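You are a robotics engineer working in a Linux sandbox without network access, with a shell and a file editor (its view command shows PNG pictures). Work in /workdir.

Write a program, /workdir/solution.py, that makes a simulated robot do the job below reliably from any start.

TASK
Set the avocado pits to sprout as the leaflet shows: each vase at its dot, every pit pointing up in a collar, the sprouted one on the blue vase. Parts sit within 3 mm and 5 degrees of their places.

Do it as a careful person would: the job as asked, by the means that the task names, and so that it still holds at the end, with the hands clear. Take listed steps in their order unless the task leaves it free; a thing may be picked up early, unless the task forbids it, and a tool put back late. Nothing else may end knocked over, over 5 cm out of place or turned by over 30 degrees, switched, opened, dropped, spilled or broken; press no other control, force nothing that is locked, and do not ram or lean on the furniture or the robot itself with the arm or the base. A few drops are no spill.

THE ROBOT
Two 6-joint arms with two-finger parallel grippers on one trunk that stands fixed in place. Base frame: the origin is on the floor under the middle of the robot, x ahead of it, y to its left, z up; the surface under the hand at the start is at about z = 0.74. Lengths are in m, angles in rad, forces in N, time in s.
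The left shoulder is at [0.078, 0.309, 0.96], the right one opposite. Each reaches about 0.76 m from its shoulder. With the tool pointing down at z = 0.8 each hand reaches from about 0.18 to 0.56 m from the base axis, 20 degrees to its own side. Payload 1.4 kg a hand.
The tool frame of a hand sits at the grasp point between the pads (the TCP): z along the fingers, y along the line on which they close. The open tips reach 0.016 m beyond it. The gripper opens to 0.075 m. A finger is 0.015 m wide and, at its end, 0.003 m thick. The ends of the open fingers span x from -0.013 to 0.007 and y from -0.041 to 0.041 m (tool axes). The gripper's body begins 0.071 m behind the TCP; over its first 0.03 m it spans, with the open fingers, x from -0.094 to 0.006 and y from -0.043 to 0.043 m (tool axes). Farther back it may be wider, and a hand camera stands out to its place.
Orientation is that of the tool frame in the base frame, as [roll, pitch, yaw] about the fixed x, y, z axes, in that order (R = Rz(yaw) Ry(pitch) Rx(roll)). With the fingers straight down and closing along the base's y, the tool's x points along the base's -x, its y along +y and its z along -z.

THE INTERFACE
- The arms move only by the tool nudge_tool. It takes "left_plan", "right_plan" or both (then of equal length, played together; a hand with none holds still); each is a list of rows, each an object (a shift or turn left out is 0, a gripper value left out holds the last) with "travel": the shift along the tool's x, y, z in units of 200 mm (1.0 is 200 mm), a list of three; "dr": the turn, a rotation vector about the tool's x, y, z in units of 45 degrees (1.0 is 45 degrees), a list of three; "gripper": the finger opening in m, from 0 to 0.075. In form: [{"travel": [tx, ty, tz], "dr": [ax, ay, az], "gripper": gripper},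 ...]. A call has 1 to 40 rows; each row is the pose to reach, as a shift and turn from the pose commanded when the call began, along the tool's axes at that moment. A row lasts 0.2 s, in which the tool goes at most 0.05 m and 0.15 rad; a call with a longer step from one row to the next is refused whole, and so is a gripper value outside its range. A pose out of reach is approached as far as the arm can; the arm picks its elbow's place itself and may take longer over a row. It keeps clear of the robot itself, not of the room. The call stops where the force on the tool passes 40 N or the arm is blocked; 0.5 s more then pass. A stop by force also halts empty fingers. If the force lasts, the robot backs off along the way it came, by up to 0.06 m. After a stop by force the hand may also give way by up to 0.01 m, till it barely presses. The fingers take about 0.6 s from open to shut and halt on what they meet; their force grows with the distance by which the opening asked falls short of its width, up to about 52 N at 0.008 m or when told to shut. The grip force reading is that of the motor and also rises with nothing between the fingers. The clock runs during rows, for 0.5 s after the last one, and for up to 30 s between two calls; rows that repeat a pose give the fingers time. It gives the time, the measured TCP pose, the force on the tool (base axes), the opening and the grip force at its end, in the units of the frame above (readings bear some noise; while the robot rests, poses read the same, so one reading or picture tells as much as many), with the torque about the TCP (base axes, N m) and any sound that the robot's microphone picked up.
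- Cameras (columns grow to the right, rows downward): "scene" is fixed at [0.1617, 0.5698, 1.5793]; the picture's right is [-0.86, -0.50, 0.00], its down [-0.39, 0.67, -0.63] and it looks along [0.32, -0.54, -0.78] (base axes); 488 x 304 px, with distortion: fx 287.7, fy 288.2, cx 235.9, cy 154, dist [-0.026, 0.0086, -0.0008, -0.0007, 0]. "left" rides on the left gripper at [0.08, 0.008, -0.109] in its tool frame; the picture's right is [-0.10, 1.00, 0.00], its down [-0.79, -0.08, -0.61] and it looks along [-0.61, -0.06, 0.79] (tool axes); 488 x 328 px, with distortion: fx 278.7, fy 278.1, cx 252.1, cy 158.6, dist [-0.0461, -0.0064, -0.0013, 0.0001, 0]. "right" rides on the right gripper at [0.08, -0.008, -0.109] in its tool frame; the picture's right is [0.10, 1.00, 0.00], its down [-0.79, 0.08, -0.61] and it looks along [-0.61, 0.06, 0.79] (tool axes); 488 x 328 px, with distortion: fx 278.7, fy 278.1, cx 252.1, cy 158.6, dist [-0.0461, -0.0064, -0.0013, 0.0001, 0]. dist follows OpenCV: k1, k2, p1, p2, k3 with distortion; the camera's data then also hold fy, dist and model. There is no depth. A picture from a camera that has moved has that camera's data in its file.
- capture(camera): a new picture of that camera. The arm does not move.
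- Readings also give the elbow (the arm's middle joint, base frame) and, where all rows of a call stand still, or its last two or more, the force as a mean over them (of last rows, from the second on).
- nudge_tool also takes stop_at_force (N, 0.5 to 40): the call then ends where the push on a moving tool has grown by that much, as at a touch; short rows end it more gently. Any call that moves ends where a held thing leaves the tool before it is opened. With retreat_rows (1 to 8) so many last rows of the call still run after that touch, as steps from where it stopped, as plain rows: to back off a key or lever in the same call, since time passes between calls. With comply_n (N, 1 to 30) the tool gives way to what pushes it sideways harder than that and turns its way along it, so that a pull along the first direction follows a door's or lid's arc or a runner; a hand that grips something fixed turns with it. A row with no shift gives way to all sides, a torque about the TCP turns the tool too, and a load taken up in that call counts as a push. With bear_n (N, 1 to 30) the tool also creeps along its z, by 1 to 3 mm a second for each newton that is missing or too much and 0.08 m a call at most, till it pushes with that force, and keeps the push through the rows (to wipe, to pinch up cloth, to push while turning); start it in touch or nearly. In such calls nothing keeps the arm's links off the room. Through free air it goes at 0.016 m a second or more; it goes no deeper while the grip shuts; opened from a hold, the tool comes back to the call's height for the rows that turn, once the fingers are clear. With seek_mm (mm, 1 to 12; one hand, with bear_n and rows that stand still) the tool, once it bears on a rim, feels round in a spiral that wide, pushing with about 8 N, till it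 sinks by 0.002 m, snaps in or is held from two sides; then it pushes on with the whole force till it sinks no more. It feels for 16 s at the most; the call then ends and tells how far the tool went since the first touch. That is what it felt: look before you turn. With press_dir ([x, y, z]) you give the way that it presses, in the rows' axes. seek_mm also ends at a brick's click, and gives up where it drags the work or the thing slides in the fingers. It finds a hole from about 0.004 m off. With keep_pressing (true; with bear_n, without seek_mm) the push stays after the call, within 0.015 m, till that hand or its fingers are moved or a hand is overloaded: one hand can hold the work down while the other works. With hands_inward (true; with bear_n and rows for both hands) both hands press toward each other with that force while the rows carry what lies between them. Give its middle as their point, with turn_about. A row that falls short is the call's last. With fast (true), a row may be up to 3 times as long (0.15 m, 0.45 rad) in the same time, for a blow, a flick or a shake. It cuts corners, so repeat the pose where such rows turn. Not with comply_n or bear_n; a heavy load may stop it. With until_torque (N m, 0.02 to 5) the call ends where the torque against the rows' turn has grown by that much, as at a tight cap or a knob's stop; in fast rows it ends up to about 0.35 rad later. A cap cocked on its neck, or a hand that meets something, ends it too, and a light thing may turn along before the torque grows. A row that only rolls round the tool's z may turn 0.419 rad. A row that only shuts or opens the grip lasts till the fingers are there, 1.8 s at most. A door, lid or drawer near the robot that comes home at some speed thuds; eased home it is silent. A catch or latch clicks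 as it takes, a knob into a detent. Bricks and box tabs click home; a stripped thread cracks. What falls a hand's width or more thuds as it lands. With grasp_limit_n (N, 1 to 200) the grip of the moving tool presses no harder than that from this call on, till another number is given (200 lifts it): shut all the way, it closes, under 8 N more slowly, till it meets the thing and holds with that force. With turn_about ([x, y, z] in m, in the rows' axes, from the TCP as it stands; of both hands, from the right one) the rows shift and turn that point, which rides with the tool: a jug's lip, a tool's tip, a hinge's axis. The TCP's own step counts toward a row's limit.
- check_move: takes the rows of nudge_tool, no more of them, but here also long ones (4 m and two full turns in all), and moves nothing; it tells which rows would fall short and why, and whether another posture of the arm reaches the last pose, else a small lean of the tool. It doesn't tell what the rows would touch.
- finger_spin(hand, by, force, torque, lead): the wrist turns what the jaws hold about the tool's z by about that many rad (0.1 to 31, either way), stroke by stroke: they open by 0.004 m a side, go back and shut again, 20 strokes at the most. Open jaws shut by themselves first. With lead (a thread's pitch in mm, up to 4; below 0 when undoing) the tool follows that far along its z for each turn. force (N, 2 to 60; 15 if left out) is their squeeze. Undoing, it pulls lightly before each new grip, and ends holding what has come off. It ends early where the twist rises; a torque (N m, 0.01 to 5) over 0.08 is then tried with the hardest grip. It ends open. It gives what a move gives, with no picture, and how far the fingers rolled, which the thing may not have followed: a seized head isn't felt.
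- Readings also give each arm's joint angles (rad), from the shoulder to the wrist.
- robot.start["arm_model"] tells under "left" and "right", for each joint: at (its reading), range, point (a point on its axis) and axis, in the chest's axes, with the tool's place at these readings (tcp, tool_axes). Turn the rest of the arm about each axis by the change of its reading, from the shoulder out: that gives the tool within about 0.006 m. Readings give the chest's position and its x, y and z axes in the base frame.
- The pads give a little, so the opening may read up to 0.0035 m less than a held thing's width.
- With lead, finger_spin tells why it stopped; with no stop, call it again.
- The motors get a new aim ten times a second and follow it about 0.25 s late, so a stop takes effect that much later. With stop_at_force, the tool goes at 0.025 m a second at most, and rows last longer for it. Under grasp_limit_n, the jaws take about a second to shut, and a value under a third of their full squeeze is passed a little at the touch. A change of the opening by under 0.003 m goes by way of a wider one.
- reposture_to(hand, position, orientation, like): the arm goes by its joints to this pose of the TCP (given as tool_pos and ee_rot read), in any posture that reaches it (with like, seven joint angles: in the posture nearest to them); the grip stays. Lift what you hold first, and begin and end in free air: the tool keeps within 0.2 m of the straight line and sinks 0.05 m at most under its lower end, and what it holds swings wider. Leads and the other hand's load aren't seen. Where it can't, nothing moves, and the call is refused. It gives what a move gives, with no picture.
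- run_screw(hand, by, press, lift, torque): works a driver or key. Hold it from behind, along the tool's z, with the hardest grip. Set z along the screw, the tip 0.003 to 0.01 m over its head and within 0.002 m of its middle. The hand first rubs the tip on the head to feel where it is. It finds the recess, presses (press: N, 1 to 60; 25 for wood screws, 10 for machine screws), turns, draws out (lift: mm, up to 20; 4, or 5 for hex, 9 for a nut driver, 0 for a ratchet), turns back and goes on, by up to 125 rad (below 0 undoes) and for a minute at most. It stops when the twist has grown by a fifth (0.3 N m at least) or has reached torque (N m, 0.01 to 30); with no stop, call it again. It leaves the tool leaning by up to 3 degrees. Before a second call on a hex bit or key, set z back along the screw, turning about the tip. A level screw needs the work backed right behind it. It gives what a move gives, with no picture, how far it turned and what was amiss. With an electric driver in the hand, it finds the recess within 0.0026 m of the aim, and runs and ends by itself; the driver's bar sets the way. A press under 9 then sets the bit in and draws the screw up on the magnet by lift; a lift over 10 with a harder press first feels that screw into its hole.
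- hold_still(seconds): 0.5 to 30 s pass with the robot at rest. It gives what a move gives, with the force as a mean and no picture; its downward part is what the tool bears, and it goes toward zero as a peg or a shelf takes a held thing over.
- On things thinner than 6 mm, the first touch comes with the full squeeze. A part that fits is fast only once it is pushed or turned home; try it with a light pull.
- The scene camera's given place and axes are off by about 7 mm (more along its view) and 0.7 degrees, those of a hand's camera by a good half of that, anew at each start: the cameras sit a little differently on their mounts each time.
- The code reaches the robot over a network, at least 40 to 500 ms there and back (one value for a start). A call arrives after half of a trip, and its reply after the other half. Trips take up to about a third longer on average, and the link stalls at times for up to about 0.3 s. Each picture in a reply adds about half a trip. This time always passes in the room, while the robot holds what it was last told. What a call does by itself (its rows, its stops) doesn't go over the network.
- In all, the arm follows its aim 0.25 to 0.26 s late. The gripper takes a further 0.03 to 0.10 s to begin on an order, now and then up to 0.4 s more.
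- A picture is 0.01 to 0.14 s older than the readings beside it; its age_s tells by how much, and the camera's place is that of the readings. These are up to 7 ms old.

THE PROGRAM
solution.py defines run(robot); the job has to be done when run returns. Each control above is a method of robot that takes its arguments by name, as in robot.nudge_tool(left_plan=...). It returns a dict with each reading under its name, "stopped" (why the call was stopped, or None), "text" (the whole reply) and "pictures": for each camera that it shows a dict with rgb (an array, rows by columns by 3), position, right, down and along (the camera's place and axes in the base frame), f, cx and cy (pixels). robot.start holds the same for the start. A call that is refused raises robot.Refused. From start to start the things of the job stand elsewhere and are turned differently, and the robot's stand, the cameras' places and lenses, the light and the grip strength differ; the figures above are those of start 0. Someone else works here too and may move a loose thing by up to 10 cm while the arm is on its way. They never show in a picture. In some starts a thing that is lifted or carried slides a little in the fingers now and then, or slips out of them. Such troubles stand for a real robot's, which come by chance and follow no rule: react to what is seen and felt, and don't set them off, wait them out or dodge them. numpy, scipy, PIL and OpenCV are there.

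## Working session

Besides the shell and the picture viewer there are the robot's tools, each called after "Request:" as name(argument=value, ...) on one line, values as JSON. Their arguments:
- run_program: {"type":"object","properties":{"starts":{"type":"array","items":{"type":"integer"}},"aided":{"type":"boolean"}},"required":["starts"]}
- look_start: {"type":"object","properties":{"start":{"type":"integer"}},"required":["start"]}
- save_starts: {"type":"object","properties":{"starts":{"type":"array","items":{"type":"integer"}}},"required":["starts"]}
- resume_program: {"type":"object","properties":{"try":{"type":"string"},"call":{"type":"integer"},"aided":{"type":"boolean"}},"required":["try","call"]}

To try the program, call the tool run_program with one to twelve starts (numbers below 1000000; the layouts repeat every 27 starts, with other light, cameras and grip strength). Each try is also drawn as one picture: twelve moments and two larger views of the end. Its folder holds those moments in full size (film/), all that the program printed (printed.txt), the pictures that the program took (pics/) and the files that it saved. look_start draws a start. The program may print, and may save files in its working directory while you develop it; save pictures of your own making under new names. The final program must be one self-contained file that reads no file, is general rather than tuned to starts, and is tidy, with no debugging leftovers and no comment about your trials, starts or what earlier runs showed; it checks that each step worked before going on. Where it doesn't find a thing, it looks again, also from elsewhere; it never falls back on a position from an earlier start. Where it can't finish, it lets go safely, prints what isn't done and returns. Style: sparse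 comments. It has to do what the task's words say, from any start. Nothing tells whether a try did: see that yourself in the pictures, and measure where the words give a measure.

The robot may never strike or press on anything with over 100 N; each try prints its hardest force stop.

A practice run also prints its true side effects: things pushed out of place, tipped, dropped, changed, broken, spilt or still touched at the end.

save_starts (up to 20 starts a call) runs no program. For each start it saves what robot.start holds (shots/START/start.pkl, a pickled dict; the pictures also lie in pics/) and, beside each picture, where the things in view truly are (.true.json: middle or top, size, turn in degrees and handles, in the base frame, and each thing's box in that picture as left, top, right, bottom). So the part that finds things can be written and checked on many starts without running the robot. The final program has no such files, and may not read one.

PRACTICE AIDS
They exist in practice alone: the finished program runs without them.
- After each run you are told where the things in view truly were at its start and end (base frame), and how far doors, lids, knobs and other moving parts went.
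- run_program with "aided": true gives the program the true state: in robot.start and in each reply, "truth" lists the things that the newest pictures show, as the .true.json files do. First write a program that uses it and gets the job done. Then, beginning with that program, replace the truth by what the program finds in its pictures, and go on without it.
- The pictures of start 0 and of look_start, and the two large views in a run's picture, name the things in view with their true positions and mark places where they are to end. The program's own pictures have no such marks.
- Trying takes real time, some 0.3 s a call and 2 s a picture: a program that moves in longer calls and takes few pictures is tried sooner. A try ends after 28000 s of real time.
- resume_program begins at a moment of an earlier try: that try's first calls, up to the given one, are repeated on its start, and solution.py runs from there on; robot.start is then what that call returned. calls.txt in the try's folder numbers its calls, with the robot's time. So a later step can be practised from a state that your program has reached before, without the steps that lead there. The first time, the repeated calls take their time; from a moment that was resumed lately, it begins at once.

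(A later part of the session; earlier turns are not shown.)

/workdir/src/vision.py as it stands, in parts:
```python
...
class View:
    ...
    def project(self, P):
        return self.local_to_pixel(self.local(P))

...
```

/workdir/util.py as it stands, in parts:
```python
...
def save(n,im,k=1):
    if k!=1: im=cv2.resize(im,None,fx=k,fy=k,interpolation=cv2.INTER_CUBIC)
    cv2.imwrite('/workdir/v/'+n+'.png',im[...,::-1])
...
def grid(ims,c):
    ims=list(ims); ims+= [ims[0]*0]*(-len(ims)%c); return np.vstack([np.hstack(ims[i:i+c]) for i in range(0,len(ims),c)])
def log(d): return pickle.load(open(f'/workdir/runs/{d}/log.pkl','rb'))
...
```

```bash
cd /workdir; cat src/shapes.py src/calib.py src/arm.py
```

```text
from scipy.ndimage import distance_transform_edt, map_coordinates
from vision import *

TABLE_Z, BOARD_Z, BLOCK_Z = 0.740, 0.752, 0.782
BOARD_SIZE, BLOCK_SIZE = np.array([0.66, 0.30, 0.012]), np.array([0.29, 0.084, 0.03])
SOCKET_PITCH, SOCKET_RADIUS, SOCKET_DEPTH = 0.095, 0.0244, 0.015
OPEN = 0.075

# A finger by its height along the tool's z: its back edge's x and its thickness.
FINGER_Z = np.array([-0.055, -0.046, -0.033, -0.020, -0.013, 0.0, 0.016])
FINGER_BACK = np.array([-0.094, -0.094, -0.060, -0.038, -0.029, -0.016, -0.001])
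FINGER_THICK = np.array([0.024, 0.021, 0.015, 0.010, 0.007, 0.005, 0.003])
FINGER_FRONT = 0.008


def nominal_mount(hand):
    s = SIDE[hand]
    z = unit([-0.608, -0.0597 * s, 0.7917])
    x = np.array([-0.0977 * s, 0.9952, 0.0])
    x = unit(x - z * (x @ z))
    return pose(np.c_[x, np.cross(z, x), z], [0.08, 0.008 * s, -0.109])


def finger_outline(width):
    """The fingers' edges that the hand camera sees against the room, in the tool frame."""
    pieces = [([(7.9, 1.3, 16), (8.2, 6.5, -13.5), (8.2, 19.2, -44)], 1)]
    if width > 0.03:
        pieces.append(([(0, -0.7, 15), (-14.7, -0.8, 0), (-32.9, 0.4, -20)], -1))
    out = []
    for side in (1, -1):
        for points, facing in pieces:
            P, tangent = polyline((np.array(points) / 1000 + [0, width / 2, 0]) * [1, side, 1], 0.0025)
            out.append((P, tangent, np.tile([0.0, side * facing, 0.0], (len(P), 1))))
        tip = [[0.0065, side * (width / 2 + 0.0005), 0.016]] * 2
        out.append((np.array(tip), np.array([[0, 1.0, 0]] * 2), np.array([UP] * 2)))
    return [np.vstack(column) for column in zip(*out)]


def finger_skin(spacing):
    """Points on the inner, front and outer faces of the finger on the +y side, when shut."""
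    P = []
    for z in np.append(np.arange(FINGER_Z[0], FINGER_Z[-1], spacing), FINGER_Z[-1]):
        back, thick = np.interp(z, FINGER_Z, FINGER_BACK), np.interp(z, FINGER_Z, FINGER_THICK)
        ring = [(back, 0, z), (FINGER_FRONT, 0, z), (FINGER_FRONT, thick, z), (back, 0.8 * thick, z)]
        P += [polyline(ring, spacing)[0], ring]
    return np.vstack(P)


FINE_FINGER = finger_skin(0.001)
PALM_FACE = np.array([(x, y, z) for y in np.arange(-0.05, 0.05, 0.0007) for x, z in
                      [(0.006, z) for z in np.arange(-0.09, -0.053, 0.0007)] +
                      [(x, -0.055) for x in np.arange(-0.012, 0.006, 0.0007)]])
FINGER_ROOT = np.array([(x, y, z) for y in np.arange(0, 0.025, 0.0007) for x, z in
                        [(x, -0.062) for x in np.arange(-0.05, 0.008, 0.0007)] +
                        [(0.008, z) for z in np.arange(-0.062, -0.04, 0.0007)]])


def gripper_skin(width):
    finger = np.vstack([FINE_FINGER, FINGER_ROOT]) + [0, width / 2, 0]
    return np.vstack([finger, finger * [1, -1, 1], PALM_FACE])


class Box:
    def __init__(self, T, size):
        self.T, self.size = T, np.asarray(size, float)

    def distance(self, P):
        d = np.abs((P - self.T[:3, 3]) @ self.T[:3, :3]) - self.size / 2
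        return np.linalg.norm(np.maximum(d, 0), axis=-1) + np.minimum(d.max(-1), 0)

    @property
    def centre(self):
        return self.T[:3, 3]

    @property
    def bound(self):
        return np.linalg.norm(self.size) / 2


class Slab(Box):
    """A flat box that lies level, placed by x, y and yaw."""

    def __init__(self, place, size, top):
        self.place = np.array(place, float)
        super().__init__(pose(rz(place[2]), [place[0], place[1], top - size[2] / 2]), size)

    def sides(self, trim, spacing):
        a, b, c = self.size / 2
        for normal, half, reach in [((1, 0, 0), b, a), ((-1, 0, 0), b, a), ((0, 1, 0), a, b), ((0, -1, 0), a, b)]:
            middle, along = np.array(normal) * reach + c * UP, np.cross(UP, normal) * (half - trim)
            P, tangent = polyline(apply(self.T, [middle - along, middle + along]), spacing)
            yield P, tangent, np.tile(self.T[:3, :3] @ normal, (len(P), 1))


class Board(Slab):
    def __init__(self, place):
        super().__init__(place, BOARD_SIZE, BOARD_Z)

    def outline(self, eye):
        out = []
        for P, tangent, outward in self.sides(0.02, 0.012):
            facing = (eye - P[0]) @ outward[0] > 0
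            out.append((P - facing * self.size[2] * UP, tangent, outward, np.ones(len(P))))
        return [np.concatenate(column) for column in zip(*out)]


class Block(Slab):
    """The vase block. Its x axis runs from the robot's right to its left."""

    def __init__(self, place):
        super().__init__(place, BLOCK_SIZE, BLOCK_Z)

    def socket(self, k):
        return apply(self.T, [k * SOCKET_PITCH, 0, self.size[2] / 2 - SOCKET_DEPTH])

    def distance(self, P):
        X = (P - self.T[:3, 3]) @ self.T[:3, :3]
        off = X[..., 0] - SOCKET_PITCH * np.clip(np.round(X[..., 0] / SOCKET_PITCH), -1, 1)
        hollow = np.minimum(SOCKET_RADIUS - np.hypot(off, X[..., 1]), X[..., 2] - self.size[2] / 2 + SOCKET_DEPTH)
        return np.maximum(super().distance(P), hollow)

    def outline(self, eye):
        out = [(P, tangent, outward, np.zeros(len(P))) for P, tangent, outward in self.sides(0.003, 0.007)]
        radial, tangent = circle(32)
        for k in (-1, 0, 1):
            out.append((self.socket(k) + SOCKET_DEPTH * UP + SOCKET_RADIUS * radial, tangent, radial, np.ones(32)))
        return [np.concatenate(column) for column in zip(*out)]


SIGHT_STEPS = np.concatenate([np.arange(0.002, 0.07, 0.002), np.arange(0.07, 0.4, 0.008)])


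def in_sight(P, eye, solids, margin=0.0):
    """Which points the eye sees past the solids."""
    way = unit(eye - P)
    free = np.ones(len(P), bool)
    for solid in solids:
        to = solid.centre - P
        near = np.flatnonzero(free & (np.linalg.norm(np.cross(to, way), axis=1) < solid.bound + 0.003))
        if len(near):
            far = np.minimum(SIGHT_STEPS, np.linalg.norm(eye - P[near], axis=1, keepdims=True))
            depth = solid.distance(P[near, None] + far[..., None] * way[near, None])
            free[near] = np.all(depth > np.minimum(margin, 0.1 * far - 0.0006), axis=1)
    return free


def slab_edges(view, slab, others):
    eye = view.C[:3, 3]
    P, tangent, outward, shade = slab.outline(eye)
    free = in_sight(P, eye, others, 0.002)
    return Edges(view, P[free], tangent[free], outward[free], shade[free])
from shapes import *

MOUNT_SD = np.array([0.006, 0.006, 0.006, 0.003, 0.003, 0.006])
# An arm's errors: its foot's twist, the joints' zeros, their sag under load, the waist's play, the flange's twist.
FOOT, ZERO, SAG, PLAY, FLANGE = slice(0, 6), slice(6, 12), slice(12, 16), 16, slice(17, 23)
ERROR_SD = np.array([0.005] * 3 + [0.004] * 3 + [0.008] * 3 + [0.03] * 3 + [0.0005, 0.0005, 0.003, 0.003] + [0.001] +
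                    [0.004] * 3 + [0.001] * 3)
ERROR_MEAN = np.zeros(23)
ERROR_MEAN[SAG], ERROR_MEAN[PLAY] = [0.0007, 0.0005, 0.006, 0.006], -0.002
SLOP_SD = np.array([0.0008] * 3 + [0.0003] * 3)


def gravity_torques(hand, q):
    points, axes, T = chain(hand, q)
    masses = np.array([0, 1.3, 1.0, 0.45, 0.35, 0.7])
    places = np.vstack([(points[:-1] + points[1:]) / 2, apply(T, [-0.04, 0, -0.1])])
    return np.array([np.cross(masses[j:] @ (places[j:] - points[j]), -9.8 * UP) @ axes[j] for j in range(1, 5)])


def true_tool(hand, errors, q, swing=0.0):
    """Where the tool really is at the joint readings q; swing is the way that the waist last turned."""
    bent = q + errors[ZERO]
    bent[1:5] += errors[SAG] * gravity_torques(hand, q)
    bent[0] += errors[PLAY] * swing
    return twist(errors[FOOT], arm_base(hand)) @ fk(hand, bent) @ twist(errors[FLANGE])


def find_mount(hand, shots):
    """The camera's pose on the tool, from the fingers' outlines in (picture, opening) pairs."""
    views = [(View(pic, np.eye(4)), width) for pic, width in shots]

    def model(x):
        out = []
        for view, width in views:
            view.C = nominal_mount(hand) @ twist(x)
            e = Edges(view, *finger_outline(width), shade=1.0)
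            e.J = -e.moved_about(view.C[:3, 3]) @ np.kron(np.eye(2), view.C[:3, :3])
            out.append(e)
        return out

    fit = max((Fit(model, np.zeros(6), np.diag(MOUNT_SD ** 2)) for _ in range(3)), key=lambda f: f.support)
    return nominal_mount(hand) @ twist(fit.x), fit.support


class Calibration:
    """Both arms' errors, estimated together with the places of the board and the block."""

    def __init__(self, mounts, board, block):
        self.mounts = mounts
        self.x = np.concatenate([ERROR_MEAN, ERROR_MEAN, board, block])
        self.cov = np.diag(np.concatenate([ERROR_SD, ERROR_SD, [0.015, 0.015, 0.04] * 2]) ** 2)

    @staticmethod
    def span(hand):
        return slice(0, 23) if hand == 'left' else slice(23, 46)

    def errors(self, hand):
        return self.x[self.span(hand)]

    def camera_jacobian(self, hand, errors, q, swing):
        def camera(e):
            return true_tool(hand, e, q, swing) @ self.mounts[hand]

        C = camera(errors)
        moved = [camera(errors + 1e-5 * e) for e in np.eye(23)]
        return C, np.array([np.append(rotvec(M[:3, :3] @ C[:3, :3].T), M[:3, 3] - C[:3, 3]) for M in moved]).T / 1e-5

    def fit(self, hand, view, q, swing, others=()):
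        span = self.span(hand)
        prior = np.append(self.x, np.zeros(6))
        cov = np.diag(np.append(np.zeros(52), SLOP_SD ** 2))
        cov[:52, :52] = self.cov
        A = self.camera_jacobian(hand, self.errors(hand), q, swing)[1]

        def model(x):
            C = true_tool(hand, x[span], q, swing) @ self.mounts[hand]
            view.C = twist(x[52:], C[:3, 3]) @ C
            board, block = Board(x[46:49]), Block(x[49:52])
            out = [slab_edges(view, board, [block, *others]), slab_edges(view, block, others)]
            for e, slab, at in zip(out, (board, block), (46, 49)):
                e.J = np.zeros((len(e.P), 58))
                e.J[:, 52:] = -e.moved_about(C[:3, 3])
                e.J[:, span] = e.J[:, 52:] @ A
                e.J[:, at:at + 3] = e.moved_about(slab.centre)[:, [3, 4, 2]]
            return out

        best = None
        for _ in range(4):
            fit = Fit(model, prior, cov)
            if best is None or fit.support > best.support:
                best = fit
            if best.support > 0.72:
                break
        model(best.x)
        return best

    def accept(self, fit):
        self.x, self.cov = fit.x[:52], fit.cov[:52, :52]
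from calib import *


class Arm:
    """One arm, moved in terms of where its tool really is."""

    def __init__(self, robot, hand):
        self.robot, self.hand = robot, hand
        self.errors, self.mount = ERROR_MEAN.copy(), nominal_mount(hand)
        self.swing, self.stopped = 0.0, None
        self.note(robot.start)
        self.aim = self.read

    def note(self, reply):
        hand = self.hand
        self.q = joints_of(hand, reply[hand + '_joint angles'])
        self.read = pose(Rotation.from_euler('xyz', reply[hand + '_ee_rot']).as_matrix(), reply[hand + '_tool_pos'])
        exact = ik(hand, self.read)
        if exact is not None and np.abs(exact - self.q).max() < 0.002:
            self.q = (self.q + exact) / 2
        self.width, self.squeeze = reply[hand + '_width'], reply[hand + '_grasp_force']
        self.force = np.array(reply.get(hand + '_mean force', reply[hand + '_contact_force']))

    def tool_at(self, q):
        return true_tool(self.hand, self.errors, q, self.swing)

    @property
    def tool(self):
        return self.tool_at(self.q)

    def joints_for(self, T):
        """The joint readings at which the tool really is at T, or None."""
        q = ik(self.hand, T)
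        for _ in range(3):
            if q is None:
                return None
            q = ik(self.hand, fk(self.hand, q) @ inv(self.tool_at(q)) @ T)
        return q

    def send(self, aims, opening=None, **options):
        """Plays a list of commanded poses; False if the robot stopped on the way."""
        before = self.q[0]
        for first in range(0, len(aims), 40):
            rows = []
            for T in aims[first:first + 40]:
                D = inv(self.aim) @ T
                rows.append({'travel': (D[:3, 3] / 0.2).tolist(), 'dr': (rotvec(D[:3, :3]) / (np.pi / 4)).tolist()})
                if opening is not None:
                    rows[-1]['gripper'] = float(opening)
            reply = self.robot.nudge_tool(**{self.hand + '_plan': rows}, **options)
            self.reply = reply
            self.note(reply)
            self.stopped = reply['stopped']
            self.aim = self.read if self.stopped else T
            if abs(self.q[0] - before) > 0.004:
                self.swing, before = np.sign(self.q[0] - before), self.q[0]
            if self.stopped:
                return False
        return True

    def travel(self, route, pace=1.0, **options):
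        """Goes through a list of joint readings."""
        start = ik(self.hand, self.aim)
        route = np.array([self.q if start is None else start, *route])
        aims = []
        for a, b in zip(route[:-1], route[1:]):
            A, B = fk(self.hand, a), fk(self.hand, b)
            length = max(np.abs(b - a).max() / 0.075, np.linalg.norm(B[:3, 3] - A[:3, 3]) / 0.025,
                         np.linalg.norm(rotvec(A[:3, :3].T @ B[:3, :3])) / 0.075)
            n = int(length / pace) + 2
            while True:
                part = [fk(self.hand, a + (b - a) * (1 - np.cos(np.pi * k / n)) / 2) for k in range(n + 1)]
                steps = [inv(S) @ T for S, T in zip(part[:-1], part[1:])]
                if all(np.linalg.norm(D[:3, 3]) < 0.045 and np.linalg.norm(rotvec(D[:3, :3])) < 0.14 for D in steps):
                    break
                n += 2
            aims += part[1:]
        return self.send(aims + aims[-1:], **options)

    def glide(self, aim, step=0.008, **options):
        """Goes straight to a commanded pose."""
        A = self.aim
        turn, shift = rotvec(A[:3, :3].T @ aim[:3, :3]), aim[:3, 3] - A[:3, 3]
        n = int(max(np.linalg.norm(shift) / step, np.linalg.norm(turn) / 0.05)) + 1
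        aims = [pose(A[:3, :3] @ rot(turn * k / n), A[:3, 3] + shift * k / n) for k in range(1, n + 1)]
        return self.send(aims + [aim], **options)

    def move(self, T, **options):
        """Takes the tool straight to T, allowing for the way that it now trails its command."""
        return self.glide(self.aim @ inv(self.tool) @ T, **options)

    def grip(self, opening, **options):
        return self.send([self.aim] * 3, opening, **options)

    def look(self):
        pic = self.robot.capture(camera=self.hand)['pictures'][self.hand]
        view = View(pic, self.tool @ self.mount)
        view.hide(apply(inv(self.mount), gripper_skin(self.width)))
        view.pic, view.hand, view.q, view.swing, view.width = pic, self.hand, self.q, self.swing, self.width
        return view
```

```bash
cd /workdir; cat src/exp.py solution.py util.py an6.py an7.py
```

```text
from arm import *
import pickle
np.set_printoptions(precision=2,suppress=True,linewidth=200)
class Rec:
    def __init__(s,r): s.r=r; s.start=r.start; s.Refused=r.Refused; s.truth=r.start.get('truth')
    def capture(s,**k):
        x=s.r.capture(**k); s.truth=x.get('truth'); return x
    def __getattr__(s,n): return getattr(s.r,n)
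def look(h,target,dist,az,el,roll):
    d=np.array([np.cos(az)*np.cos(el),np.sin(az)*np.cos(el),-np.sin(el)])
    R=rot(d*roll)@rz(az)@ry(np.pi-(np.pi/2-el-np.radians(22)))
    return pose(R,target-d*dist-R@[0.08,0.008*SIDE[h],-0.109])
def low(h,T): return apply(T,[[0,.04,.016],[0,-.04,.016],[.085,0,-.118],[-.1,.06,-.046],[-.1,-.06,-.046]])
park={'left':pose(tool_axes(0.3,0),[0.24,0.45,1.02]),'right':pose(tool_axes(-0.1,0),[0.25,-0.40,1.02])}
def setup(robot,board,block):
    A={h:Arm(robot,h) for h in HANDS}; rng=np.random.default_rng(0)
    for h,a in A.items():
        a.travel([ik(h,park[h])]); v=a.look(); a.grip(0.004); w=a.look(); a.mount,s=find_mount(h,[(v.pic,v.width),(w.pic,w.width)])
    cal=Calibration({h:a.mount for h,a in A.items()},board,block)
    for h,a in A.items():
        sg=SIDE[h]; Ts=[]
        for k in range(1500):
            T=look(h,np.array([*block[:2],.78]),rng.uniform(.24,.45),rng.uniform(-1.3,1.3)-0.3*sg,rng.uniform(0.35,1.4),rng.uniform(-.7,.7))
            q=ik(h,T); P=low(h,T)
            if q is None or q[2]<0.45 or P[:,2].min()<.93 or P[:,0].max()>block[0]+0.1 or P[:,0].min()<0.22 or (P[:,1]*sg).min()<-0.12: continue
            Ts.append(q)
        ch=[Ts[0]]
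        while len(ch)<5: ch.append(max(Ts,key=lambda a:min(np.linalg.norm(a-c) for c in ch)))
        for q in sorted(ch,key=lambda a:a[5]):
            a.travel([q]); v=a.look(); f=cal.fit(h,v,v.q,v.swing); cal.accept(f)
        a.travel([ik(h,park[h])])
    for h,a in A.items(): a.errors=cal.errors(h)
    return A,cal
import sys
sys.path.insert(0,'/workdir/src')
from exp import *
def run(robot):
    robot=Rec(robot); LOG=[]
    A,cal=setup(robot,[.509,.061,np.radians(89.3)],[.539,.061,np.radians(89.3)])
    W=pose(rz(cal.x[51]-np.radians(89.3)),[*cal.x[49:51],0])@pose(np.eye(3),[-.539,-.061,0]); print(cal.x[46:]*1e3)
    def shot(a,tag,who=None):
        v=a.look(); LOG.append((tag,v,robot.truth,{h:b.tool for h,b in A.items()}))
        if who: print('   ',tag,[(t['centre'],t['tilt']) for t in robot.truth if who in t['name']])
    def say(a,tag): print(tag,a.stopped,'lag',(a.read-a.aim)[:3,3]*1e3,'tool',a.tool[:3,3]*1e3,'F',a.force,'w',a.width,a.squeeze)
    L,R=A['left'],A['right']
    try:
        for lean,p in [(0,[.45,.2]),(0.8,[.62,.25])]:
            T=pose(tool_axes(-0.2,lean),[*p,.80]); L.travel([L.joints_for(shifted(T,.15*UP))]); L.move(T) if lean==0 else L.move(shifted(T,.12*UP)); say(L,'above')
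            if lean: break
            for k in range(3):
                T=shifted(T,[0,0,-.008]); L.move(T); print('  err',(L.tool-T)[:3,3]*1e3)
            a0=L.aim; t0=L.tool
            for d in [.5,1,1.5,2,3,2,1,0,-1,-2,0]:
                L.glide(shifted(a0,[0,d/1e3,0])); print(d,(L.tool-t0)[:3,3]*1e3,end=';')
            for k in range(3):
                L.move(T); print('  err',(L.tool-T)[:3,3]*1e3)
            L.move(shifted(T,-.02*UP),step=.002,stop_at_force=3); say(L,'touch'); print(L.reply['text'][:150]); shot(L,'touch')
            L.glide(L.aim); say(L,'stay'); L.glide(shifted(L.aim,-.002*UP)); say(L,'2mm'); L.glide(shifted(L.aim,-.002*UP)); say(L,'4mm'); L.glide(shifted(L.aim,.1*UP)); say(L,'up')
        for a,b,who,p,z,lean,head,force in [(L,R,'orange',[.549,.345],.790,.75,0.1,20),(L,R,'collar',[.446,.038],.774,.6,-.5,15),(R,L,'plain',[.505,-.214],.777,.6,.1,10),(R,L,'sprouted',[.587,-.15],.777,.75,.45,10)]:
            if who=='orange': who,p,z,head='green',[.378,.271],.803,-.1
            G=pose(tool_axes(head,lean),apply(W,[*p,z]))@pose(np.eye(3),[0.003,0,0])
            a.travel([a.joints_for(shifted(G,.15*UP))],opening=OPEN); a.move(shifted(G,.06*UP)); shot(a,who+' pre'); a.move(shifted(G,.01*UP)); a.move(G); say(a,who); shot(a,who+' at',who)
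            a.grip(0,grasp_limit_n=force); say(a,'shut'); shot(a,who+' shut',who); a.glide(shifted(a.aim,.05*UP)); say(a,'lift'); shot(a,who+' lift',who)
            a.glide(shifted(a.aim,.1*UP)); sg=SIDE[a.hand]
            a.travel([a.joints_for(pose(tool_axes(0,lean),[.42,.1*sg,.94]))]); shot(a,who+' own',who)
            b.travel([b.joints_for(look(b.hand,np.array([.42,.1*sg,.93]),.24,1.0*sg,.15,0))]); shot(b,who+' other',who)
            b.travel([ik(b.hand,park[b.hand])])
            a.travel([a.joints_for(shifted(G,.12*UP))]); a.move(shifted(G,.01*UP)); a.move(shifted(G,.003*UP)); a.move(shifted(G,-.001*UP)); say(a,'down'); shot(a,who+' down',who); a.grip(OPEN); a.glide(shifted(a.aim,.08*UP)); shot(a,who+' left',who); a.glide(shifted(a.aim,.08*UP))
            a.travel([ik(a.hand,park[a.hand])])
    finally:
        pickle.dump((cal,LOG),open('log.pkl','wb'))
import pickle, numpy as np, cv2, json
def load(s): return pickle.load(open(f'/workdir/shots/{s}/start.pkl','rb'))
def truth(s):
    out=[]
    for c in ['scene','left','right']:
        for t in json.load(open(f'/workdir/shots/{s}/pics/000_{c}.true.json'))['things']:
            if not any(o['name']==t['name'] and o.get('centre')==t.get('centre') for o in out): out.append(t)
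    return out
def save(n,im,k=1):
    if k!=1: im=cv2.resize(im,None,fx=k,fy=k,interpolation=cv2.INTER_CUBIC)
    cv2.imwrite('/workdir/v/'+n+'.png',im[...,::-1])
import sys; sys.path.insert(0,'/workdir/src')
np.set_printoptions(precision=2,suppress=True,linewidth=200)
def draw(fit_or_edges,view,k=2,im=None):
    if im is None: im=cv2.resize(np.clip(255*(view.rgb/255)**.7,0,255).astype(np.uint8),None,fx=k,fy=k,interpolation=cv2.INTER_CUBIC)
    edges=getattr(fit_or_edges,'edges',fit_or_edges); ag=getattr(fit_or_edges,'agree',None); n=0
    if not isinstance(edges,list): return im
    for e in edges:
        for u in e.uv:
            if e.view is view: cv2.circle(im,(int((u[0]+.5)*k),int((u[1]+.5)*k)),1,(0,255,0) if ag is not None and ag[n]>.5 else (255,0,255),-1)
            n+=1
    return im
def grid(ims,c):
    ims=list(ims); ims+= [ims[0]*0]*(-len(ims)%c); return np.vstack([np.hstack(ims[i:i+c]) for i in range(0,len(ims),c)])
def log(d): return pickle.load(open(f'/workdir/runs/{d}/log.pkl','rb'))
SURV=[0,3,8,16,19,20,24,13,6,21]
from util import *
from calib import *
import time
def things(L):
    out={}
    for l in L:
        for t in l['truth']:
            if 'size' in t: out[(t['name'],tuple(t['centre']))]=t
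    return list(out.values())
def build(s,verbose=True,ncal=99):
    L=log(f'007_start{s}'); TR=things(L); M={}
    for h in HANDS:
        M[h],sup=find_mount(h,[(l['pic'],l['last'][h+'_width']) for l in L if l['cam']==h and l['tag'] in('open','park','over')])
    blk=[t for t in TR if 'block' in t['name']][0]; sp=[t for t in TR if 'sprouted' in t['name']][0]
    yaw=np.radians(sp['yaw']); bc=np.array(sp['centre'][:2])-rz(yaw)[:2,:2]@[0.21,0.081]
    cal=Calibration(M,[*bc,yaw+np.pi],[*blk['centre'][:2],np.radians(blk['yaw']%180)])
    V=[]; prev={}; n={h:0 for h in HANDS}
    for l in L:
        h=l['cam']
        if h=='scene': continue
        q=joints_of(h,l['last'][h+'_joint angles']); sw=np.sign(q[0]-prev.get(h,q[0])) if l['tag'] in('cal','over') else 0; prev[h]=q[0]
        v=View(l['pic'],np.eye(4)); v.hide(apply(inv(M[h]),gripper_skin(l['last'][h+'_width']))); v.q,v.sw,v.h,v.tag,v.last=q,sw,h,l['tag'],l['last']; V.append(v)
    for v in sorted([v for v in V if v.tag in('over','cal')],key=lambda v:v.tag!='over')+[v for v in V if v.tag not in('over','cal')]:
        C0=true_tool(v.h,cal.errors(v.h),v.q,v.sw)@M[v.h]; f=cal.fit(v.h,v,v.q,v.sw); v.fit=f; D=inv(C0)@v.C
        if verbose: print('  ',v.h[0],v.tag[:6],f.count,'%.2f'%f.support,'%.2fdeg %.1fmm'%(np.degrees(np.linalg.norm(rotvec(D[:3,:3]))),1e3*np.linalg.norm(D[:3,3])),end=';')
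        if f.support>.45 and v.tag in('over','cal'): cal.accept(f)
        if v.tag not in('over','cal') and f.support<.45: v.C=C0
    print('\n',s,'block err',(cal.x[49:51]-blk['centre'][:2])*1e3,np.degrees(cal.x[51])-blk['yaw']%180,'board',(cal.x[46:48]-bc)*1e3)
    return cal,V,TR
if __name__=='__main__':
    E=[]; D={}
    for s in SURV:
        cal,V,TR=build(s,s in(0,8)); E+=[cal.errors(h) for h in HANDS]
        for v in V:
            if hasattr(v.fit,'edges'): pass
        D[s]=(cal,V,TR)
        print('   min support',np.sort([v.fit.support for v in V if v.tag in('over','cal')]))
    E=np.array(E); k=np.array([57.3]*3+[1e3]*3+[57.3]*14+[1e3]*3); print(E.mean(0)*k,'\n',E.std(0)*k)
    for s in D:
        for v in D[s][1]: del v.fit
        pickle.dump(D[s],open(f'/workdir/v/cal{s}.pkl','wb'))
from util import *
from calib import *
def getcal(s):
    cal,V,TR=pickle.load(open(f'/workdir/v/cal{s}.pkl','rb'))
    blk=[t for t in TR if 'block' in t['name']][0]; sp=[t for t in TR if 'sprouted' in t['name']][0]
    yaw=np.radians(sp['yaw']); bc=np.array(sp['centre'][:2])-rz(yaw)[:2,:2]@[0.21,0.081]
    da=(cal.x[48]-yaw-np.pi+cal.x[51]-np.radians(blk['yaw']%180))/2
    W=pose(rz(da),[*cal.x[49:51],0])@pose(np.eye(3),[-blk['centre'][0],-blk['centre'][1],0])
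    for t in TR: t['p']=apply(W,t['centre'])
    return cal,V,TR
if __name__=='__main__':
  C=[]
  for s in SURV:
    cal,V,TR=getcal(s)
    for v in V:
        for t in TR:
            if ('sprouting' in t['name'] or 'pit' in t['name']):
                d=v.C[:3,3]-t['p']; el=np.degrees(np.arcsin(unit(d)[2])); 
                if v.shows(t['p']+np.array([[0,0,.04],[0,0,-.02],[0,.03,0],[0,-.03,0]]),5).all(): C.append((t['name'].split()[0],t['tilt'],el,np.linalg.norm(d),v,t))
  ims=[]
  for name in ['orange','green','blue','white','plain','sprouted']:
    for el,_,v,t in sorted([(c[2]+150*c[3],i,c[4],c[5]) for i,c in enumerate(C) if c[0]==name and c[1]<2])[:2]:
        d=unit(v.C[:3,3]-t['p']); u=unit(np.cross(UP,d)); w=np.cross(d,u); k=.0003
        U,Z=np.meshgrid(np.arange(-.045,.045,k),np.arange(.065,-.065,-k)); uv=v.project(t['p']+U[...,None]*u+Z[...,None]*w).astype(np.float32)
        im=cv2.remap(v.rgb,uv,None,cv2.INTER_CUBIC); im=np.clip(255*(np.maximum(im,0)/255.)**.7,0,255).astype(np.uint8); cv2.putText(im,'%d'%np.degrees(np.arcsin(d[2])),(3,15),0,.5,(255,0,255)); ims.append(im)
  save('a',grid(ims,6))
```

```bash
cd /workdir; python an7.py; head -c 3500 truths.txt; cat shots/1/pics/000_scene.true.json | head -c 3000
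```

```text
0
    blue sprouting vase [0.583, 0.376, 0.764] [0.047, 0.047, 0.11] -178.0 90
    green sprouting vase [0.391, 0.1, 0.785] [0.047, 0.047, 0.09] 157.0 0
    orange sprouting vase [0.512, 0.235, 0.787] [0.047, 0.047, 0.07] 92.0 0
    plain avocado pit [0.496, -0.256, 0.781] [0.036, 0.036, 0.044] -90.0 1
    plain avocado pit [0.576, -0.321, 0.781] [0.036, 0.036, 0.044] -90.0 1
    short slate board [0.574, -0.046, 0.751] [0.66, 0.3, 0.022] -90.0 0
    sprouted avocado pit [0.656, -0.256, 0.801] [0.036, 0.036, 0.085] -90.0 1
    stone vase block [0.664, -0.008, 0.767] [0.29, 0.084, 0.03] 84.0 0
    white pit collar [0.497, 0.07, 0.765] [0.054, 0.053, 0.026] -23.0 0
    white pit collar [0.384, -0.015, 0.753] [0.054, 0.053, 0.026] -131.0 0
    white pit collar [0.406, -0.156, 0.754] [0.054, 0.053, 0.026] -19.0 4
   other: ['red tape gun', 'brown carton right bottom flap', 'brown carton right wall', 'brown carton back bottom flap']
1
    blue sprouting vase [0.636, 0.34, 0.807] [0.047, 0.047, 0.11] 8.0 0
    green sprouting vase [0.378, 0.271, 0.797] [0.047, 0.047, 0.09] -34.0 0
    orange sprouting vase [0.549, 0.345, 0.787] [0.047, 0.047, 0.07] -116.0 0
    plain avocado pit [0.426, -0.148, 0.781] [0.036, 0.036, 0.044] -91.0 1
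    plain avocado pit [0.505, -0.214, 0.781] [0.036, 0.036, 0.044] -91.0 1
    short slate board [0.509, 0.061, 0.751] [0.66, 0.3, 0.022] -91.0 0
    sprouted avocado pit [0.587, -0.15, 0.801] [0.036, 0.036, 0.085] -91.0 1
    stone vase block [0.539, 0.061, 0.767] [0.29, 0.084, 0.03] -91.0 0
    white pit collar [0.383, 0.157, 0.765] [0.054, 0.053, 0.026] -3.0 0
    white pit collar [0.446, 0.038, 0.765] [0.054, 0.053, 0.026] -120.0 0
    white pit collar [0.34, -0.048, 0.754] [0.054, 0.053, 0.026] 128.0 4
   other: []
2
    blue sprouting vase [0.609, 0.363, 0.807] [0.047, 0.047, 0.11] 170.0 0
    green sprouting vase [0.391, 0.24, 0.797] [0.047, 0.047, 0.09] 26.0 0
    orange sprouting vase [0.496, 0.314, 0.787] [0.047, 0.047, 0.07] 180.0 0
    plain avocado pit [0.438, -0.17, 0.781] [0.036, 0.036, 0.044] -90.0 1
    plain avocado pit [0.517, -0.235, 0.781] [0.036, 0.036, 0.044] -90.0 1
    short slate board [0.518, 0.04, 0.751] [0.66, 0.3, 0.022] -90.0 0
    sprouted avocado pit [0.598, -0.17, 0.801] [0.036, 0.036, 0.085] -90.0 1
    stone vase block [0.557, 0.124, 0.767] [0.29, 0.084, 0.03] 97.0 0
    white pit collar [0.352, 0.095, 0.754] [0.054, 0.053, 0.026] -40.0 4
    white pit collar [0.448, 0.047, 0.765] [0.054, 0.053, 0.026] 30.0 0
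    white pit collar [0.335, -0.013, 0.753] [0.054, 0.053, 0.026] 105.0 0
   other: []
3
    blue sprouting vase [0.757, 0.346, 0.764] [0.047, 0.047, 0.11] -91.0 90
    green sprouting vase [0.501, 0.312, 0.797] [0.047, 0.047, 0.09] 55.0 0
    orange sprouting vase [0.482, 0.449, 0.764] [0.047, 0.047, 0.07] 7.0 90
    plain avocado pit [0.445, -0.16, 0.781] [0.036, 0.036, 0.044] -90.0 1
    plain avocado pit [0.525, -0.225, 0.781] [0.036, 0.036, 0.044] -90.0 1
    short slate board [0.525, 0.05, 0.751] [0.66, 0.3, 0.022] -90.0 0
    sprouted avocado pit [0.606, -0.16, 0.801] [0.036, 0.036, 0.085] -90.0 1
    stone vase block [0.591, 0.084, 0.767] [0.29, 0.084, 0.03] -101.0 0
    white pit collar [0.384, 0.161, 0.765] [0.054, 0.053, 0.026] 50.0 0
    white pit collar [0.471, 0.043, 0.765] [0.054, 0.053, 0.026] 169.0 0
    white pit collar [0.437, -0.078, 0.765] [0.054, 0.053, 0.026] -143.0 0
   other: []
4
    blue sprouting vase [0.6, 0.281, 0.807] [0.047, 0.047, 0.11] 94.0 0{"time_s": 0.0, "things": [{"name": "stone vase block", "centre": [0.539, 0.061, 0.767], "size": [0.29, 0.084, 0.03], "yaw": -91.0, "tilt": 0, "foot_top_z": [0.752, 0.782], "box": [178, 152, 242, 212]}, {"name": "orange sprouting vase", "centre": [0.549, 0.345, 0.787], "size": [0.047, 0.047, 0.07], "yaw": -116.0, "tilt": 0, "foot_top_z": [0.752, 0.822], "box": [155, 213, 174, 244]}, {"name": "white pit collar", "centre": [0.383, 0.157, 0.765], "size": [0.054, 0.053, 0.026], "yaw": -3.0, "tilt": 0, "foot_top_z": [0.752, 0.778], "box": [238, 200, 257, 216]}, {"name": "plain avocado pit", "centre": [0.426, -0.148, 0.781], "size": [0.036, 0.036, 0.044], "yaw": -91.0, "tilt": 1, "foot_top_z": [0.758, 0.803], "box": [261, 146, 271, 158]}, {"name": "green sprouting vase", "centre": [0.378, 0.271, 0.797], "size":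 [0.047, 0.047, 0.09], "yaw": -34.0, "tilt": 0, "foot_top_z": [0.752, 0.842], "box": [226, 206, 243, 243]}, {"name": "white pit collar", "centre": [0.446, 0.038, 0.765], "size": [0.054, 0.053, 0.026], "yaw": -120.0, "tilt": 0, "foot_top_z": [0.752, 0.778], "box": [234, 174, 251, 189]}, {"name": "plain avocado pit", "centre": [0.505, -0.214, 0.781], "size": [0.036, 0.036, 0.044], "yaw": -91.0, "tilt": 1, "foot_top_z": [0.758, 0.803], "box": [247, 135, 257, 146]}, {"name": "blue sprouting vase", "centre": [0.636, 0.34, 0.807], "size": [0.047, 0.047, 0.11], "yaw": 8.0, "tilt": 0, "foot_top_z": [0.752, 0.862], "box": [125, 193, 147, 234]}, {"name": "white pit collar", "centre": [0.34, -0.048, 0.754], "size": [0.054, 0.053, 0.026], "yaw": 128.0, "tilt": 4, "foot_top_z": [0.738, 0.769], "box": [274, 170, 291, 184]}, {"name": "sprouted avocado pit", "centre": [0.587, -0.15, 0.801], "size": [0.036, 0.036, 0.085], "yaw": -91.0, "tilt": 1, "foot_top_z": [0.758, 0.844], "box": [220, 125, 230, 150]}, {"name": "short slate board", "centre": [0.509, 0.061, 0.751], "size": [0.66, 0.3, 0.022], "yaw": -91.0, "tilt": 0, "foot_top_z": [0.74, 0.762], "box": [121, 134, 294, 272]}]}
```

View /workdir/v/a.png

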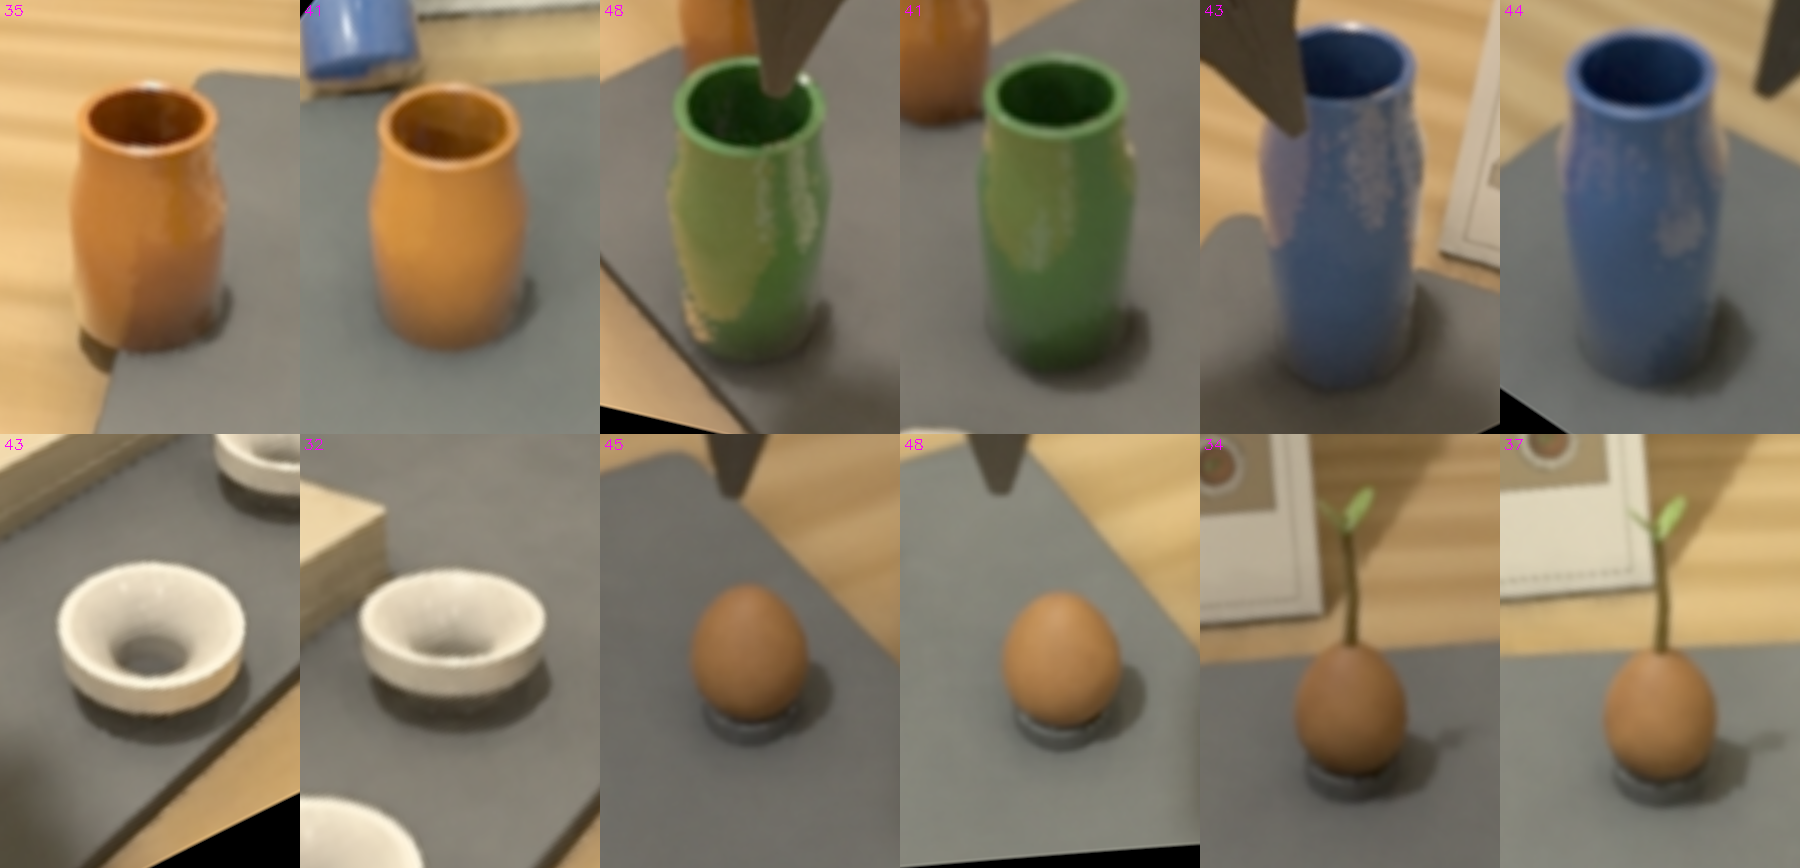

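View /workdir/start0/pics/000_scene.png

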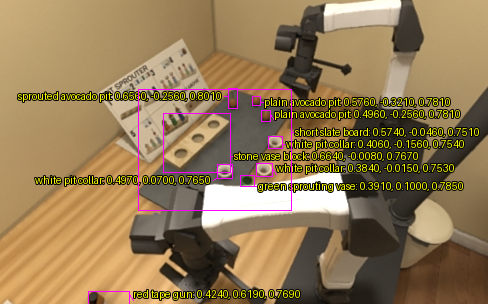

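```bash
cd /workdir; cat > an8.py <<'E'
from util import *
from calib import *
cal,L=log('008_start1')
ims=[]
for tag,v,tr,tools in L:
    if tag.split()[-1] in ('own','other','lift'):
        im=np.clip(255*(v.pic['rgb']/255.)**.7,0,255).astype(np.uint8)
        u=v.project(tools['left' if tag.split()[0] in('green','collar') else 'right'][:3,3]).astype(int)
        im=cv2.getRectSubPix(im,(150,150),(float(u[0]),float(u[1])))
        im=cv2.resize(im,None,fx=3,fy=3,interpolation=cv2.INTER_CUBIC); cv2.putText(im,tag,(3,15),0,.5,(255,0,255)); ims.append(im)
ims=[ims[j*3+i] for i in range(3) for j in range(4)]
save('a',grid(ims,4))
E
python an8.py
```

```text
(no output)
```

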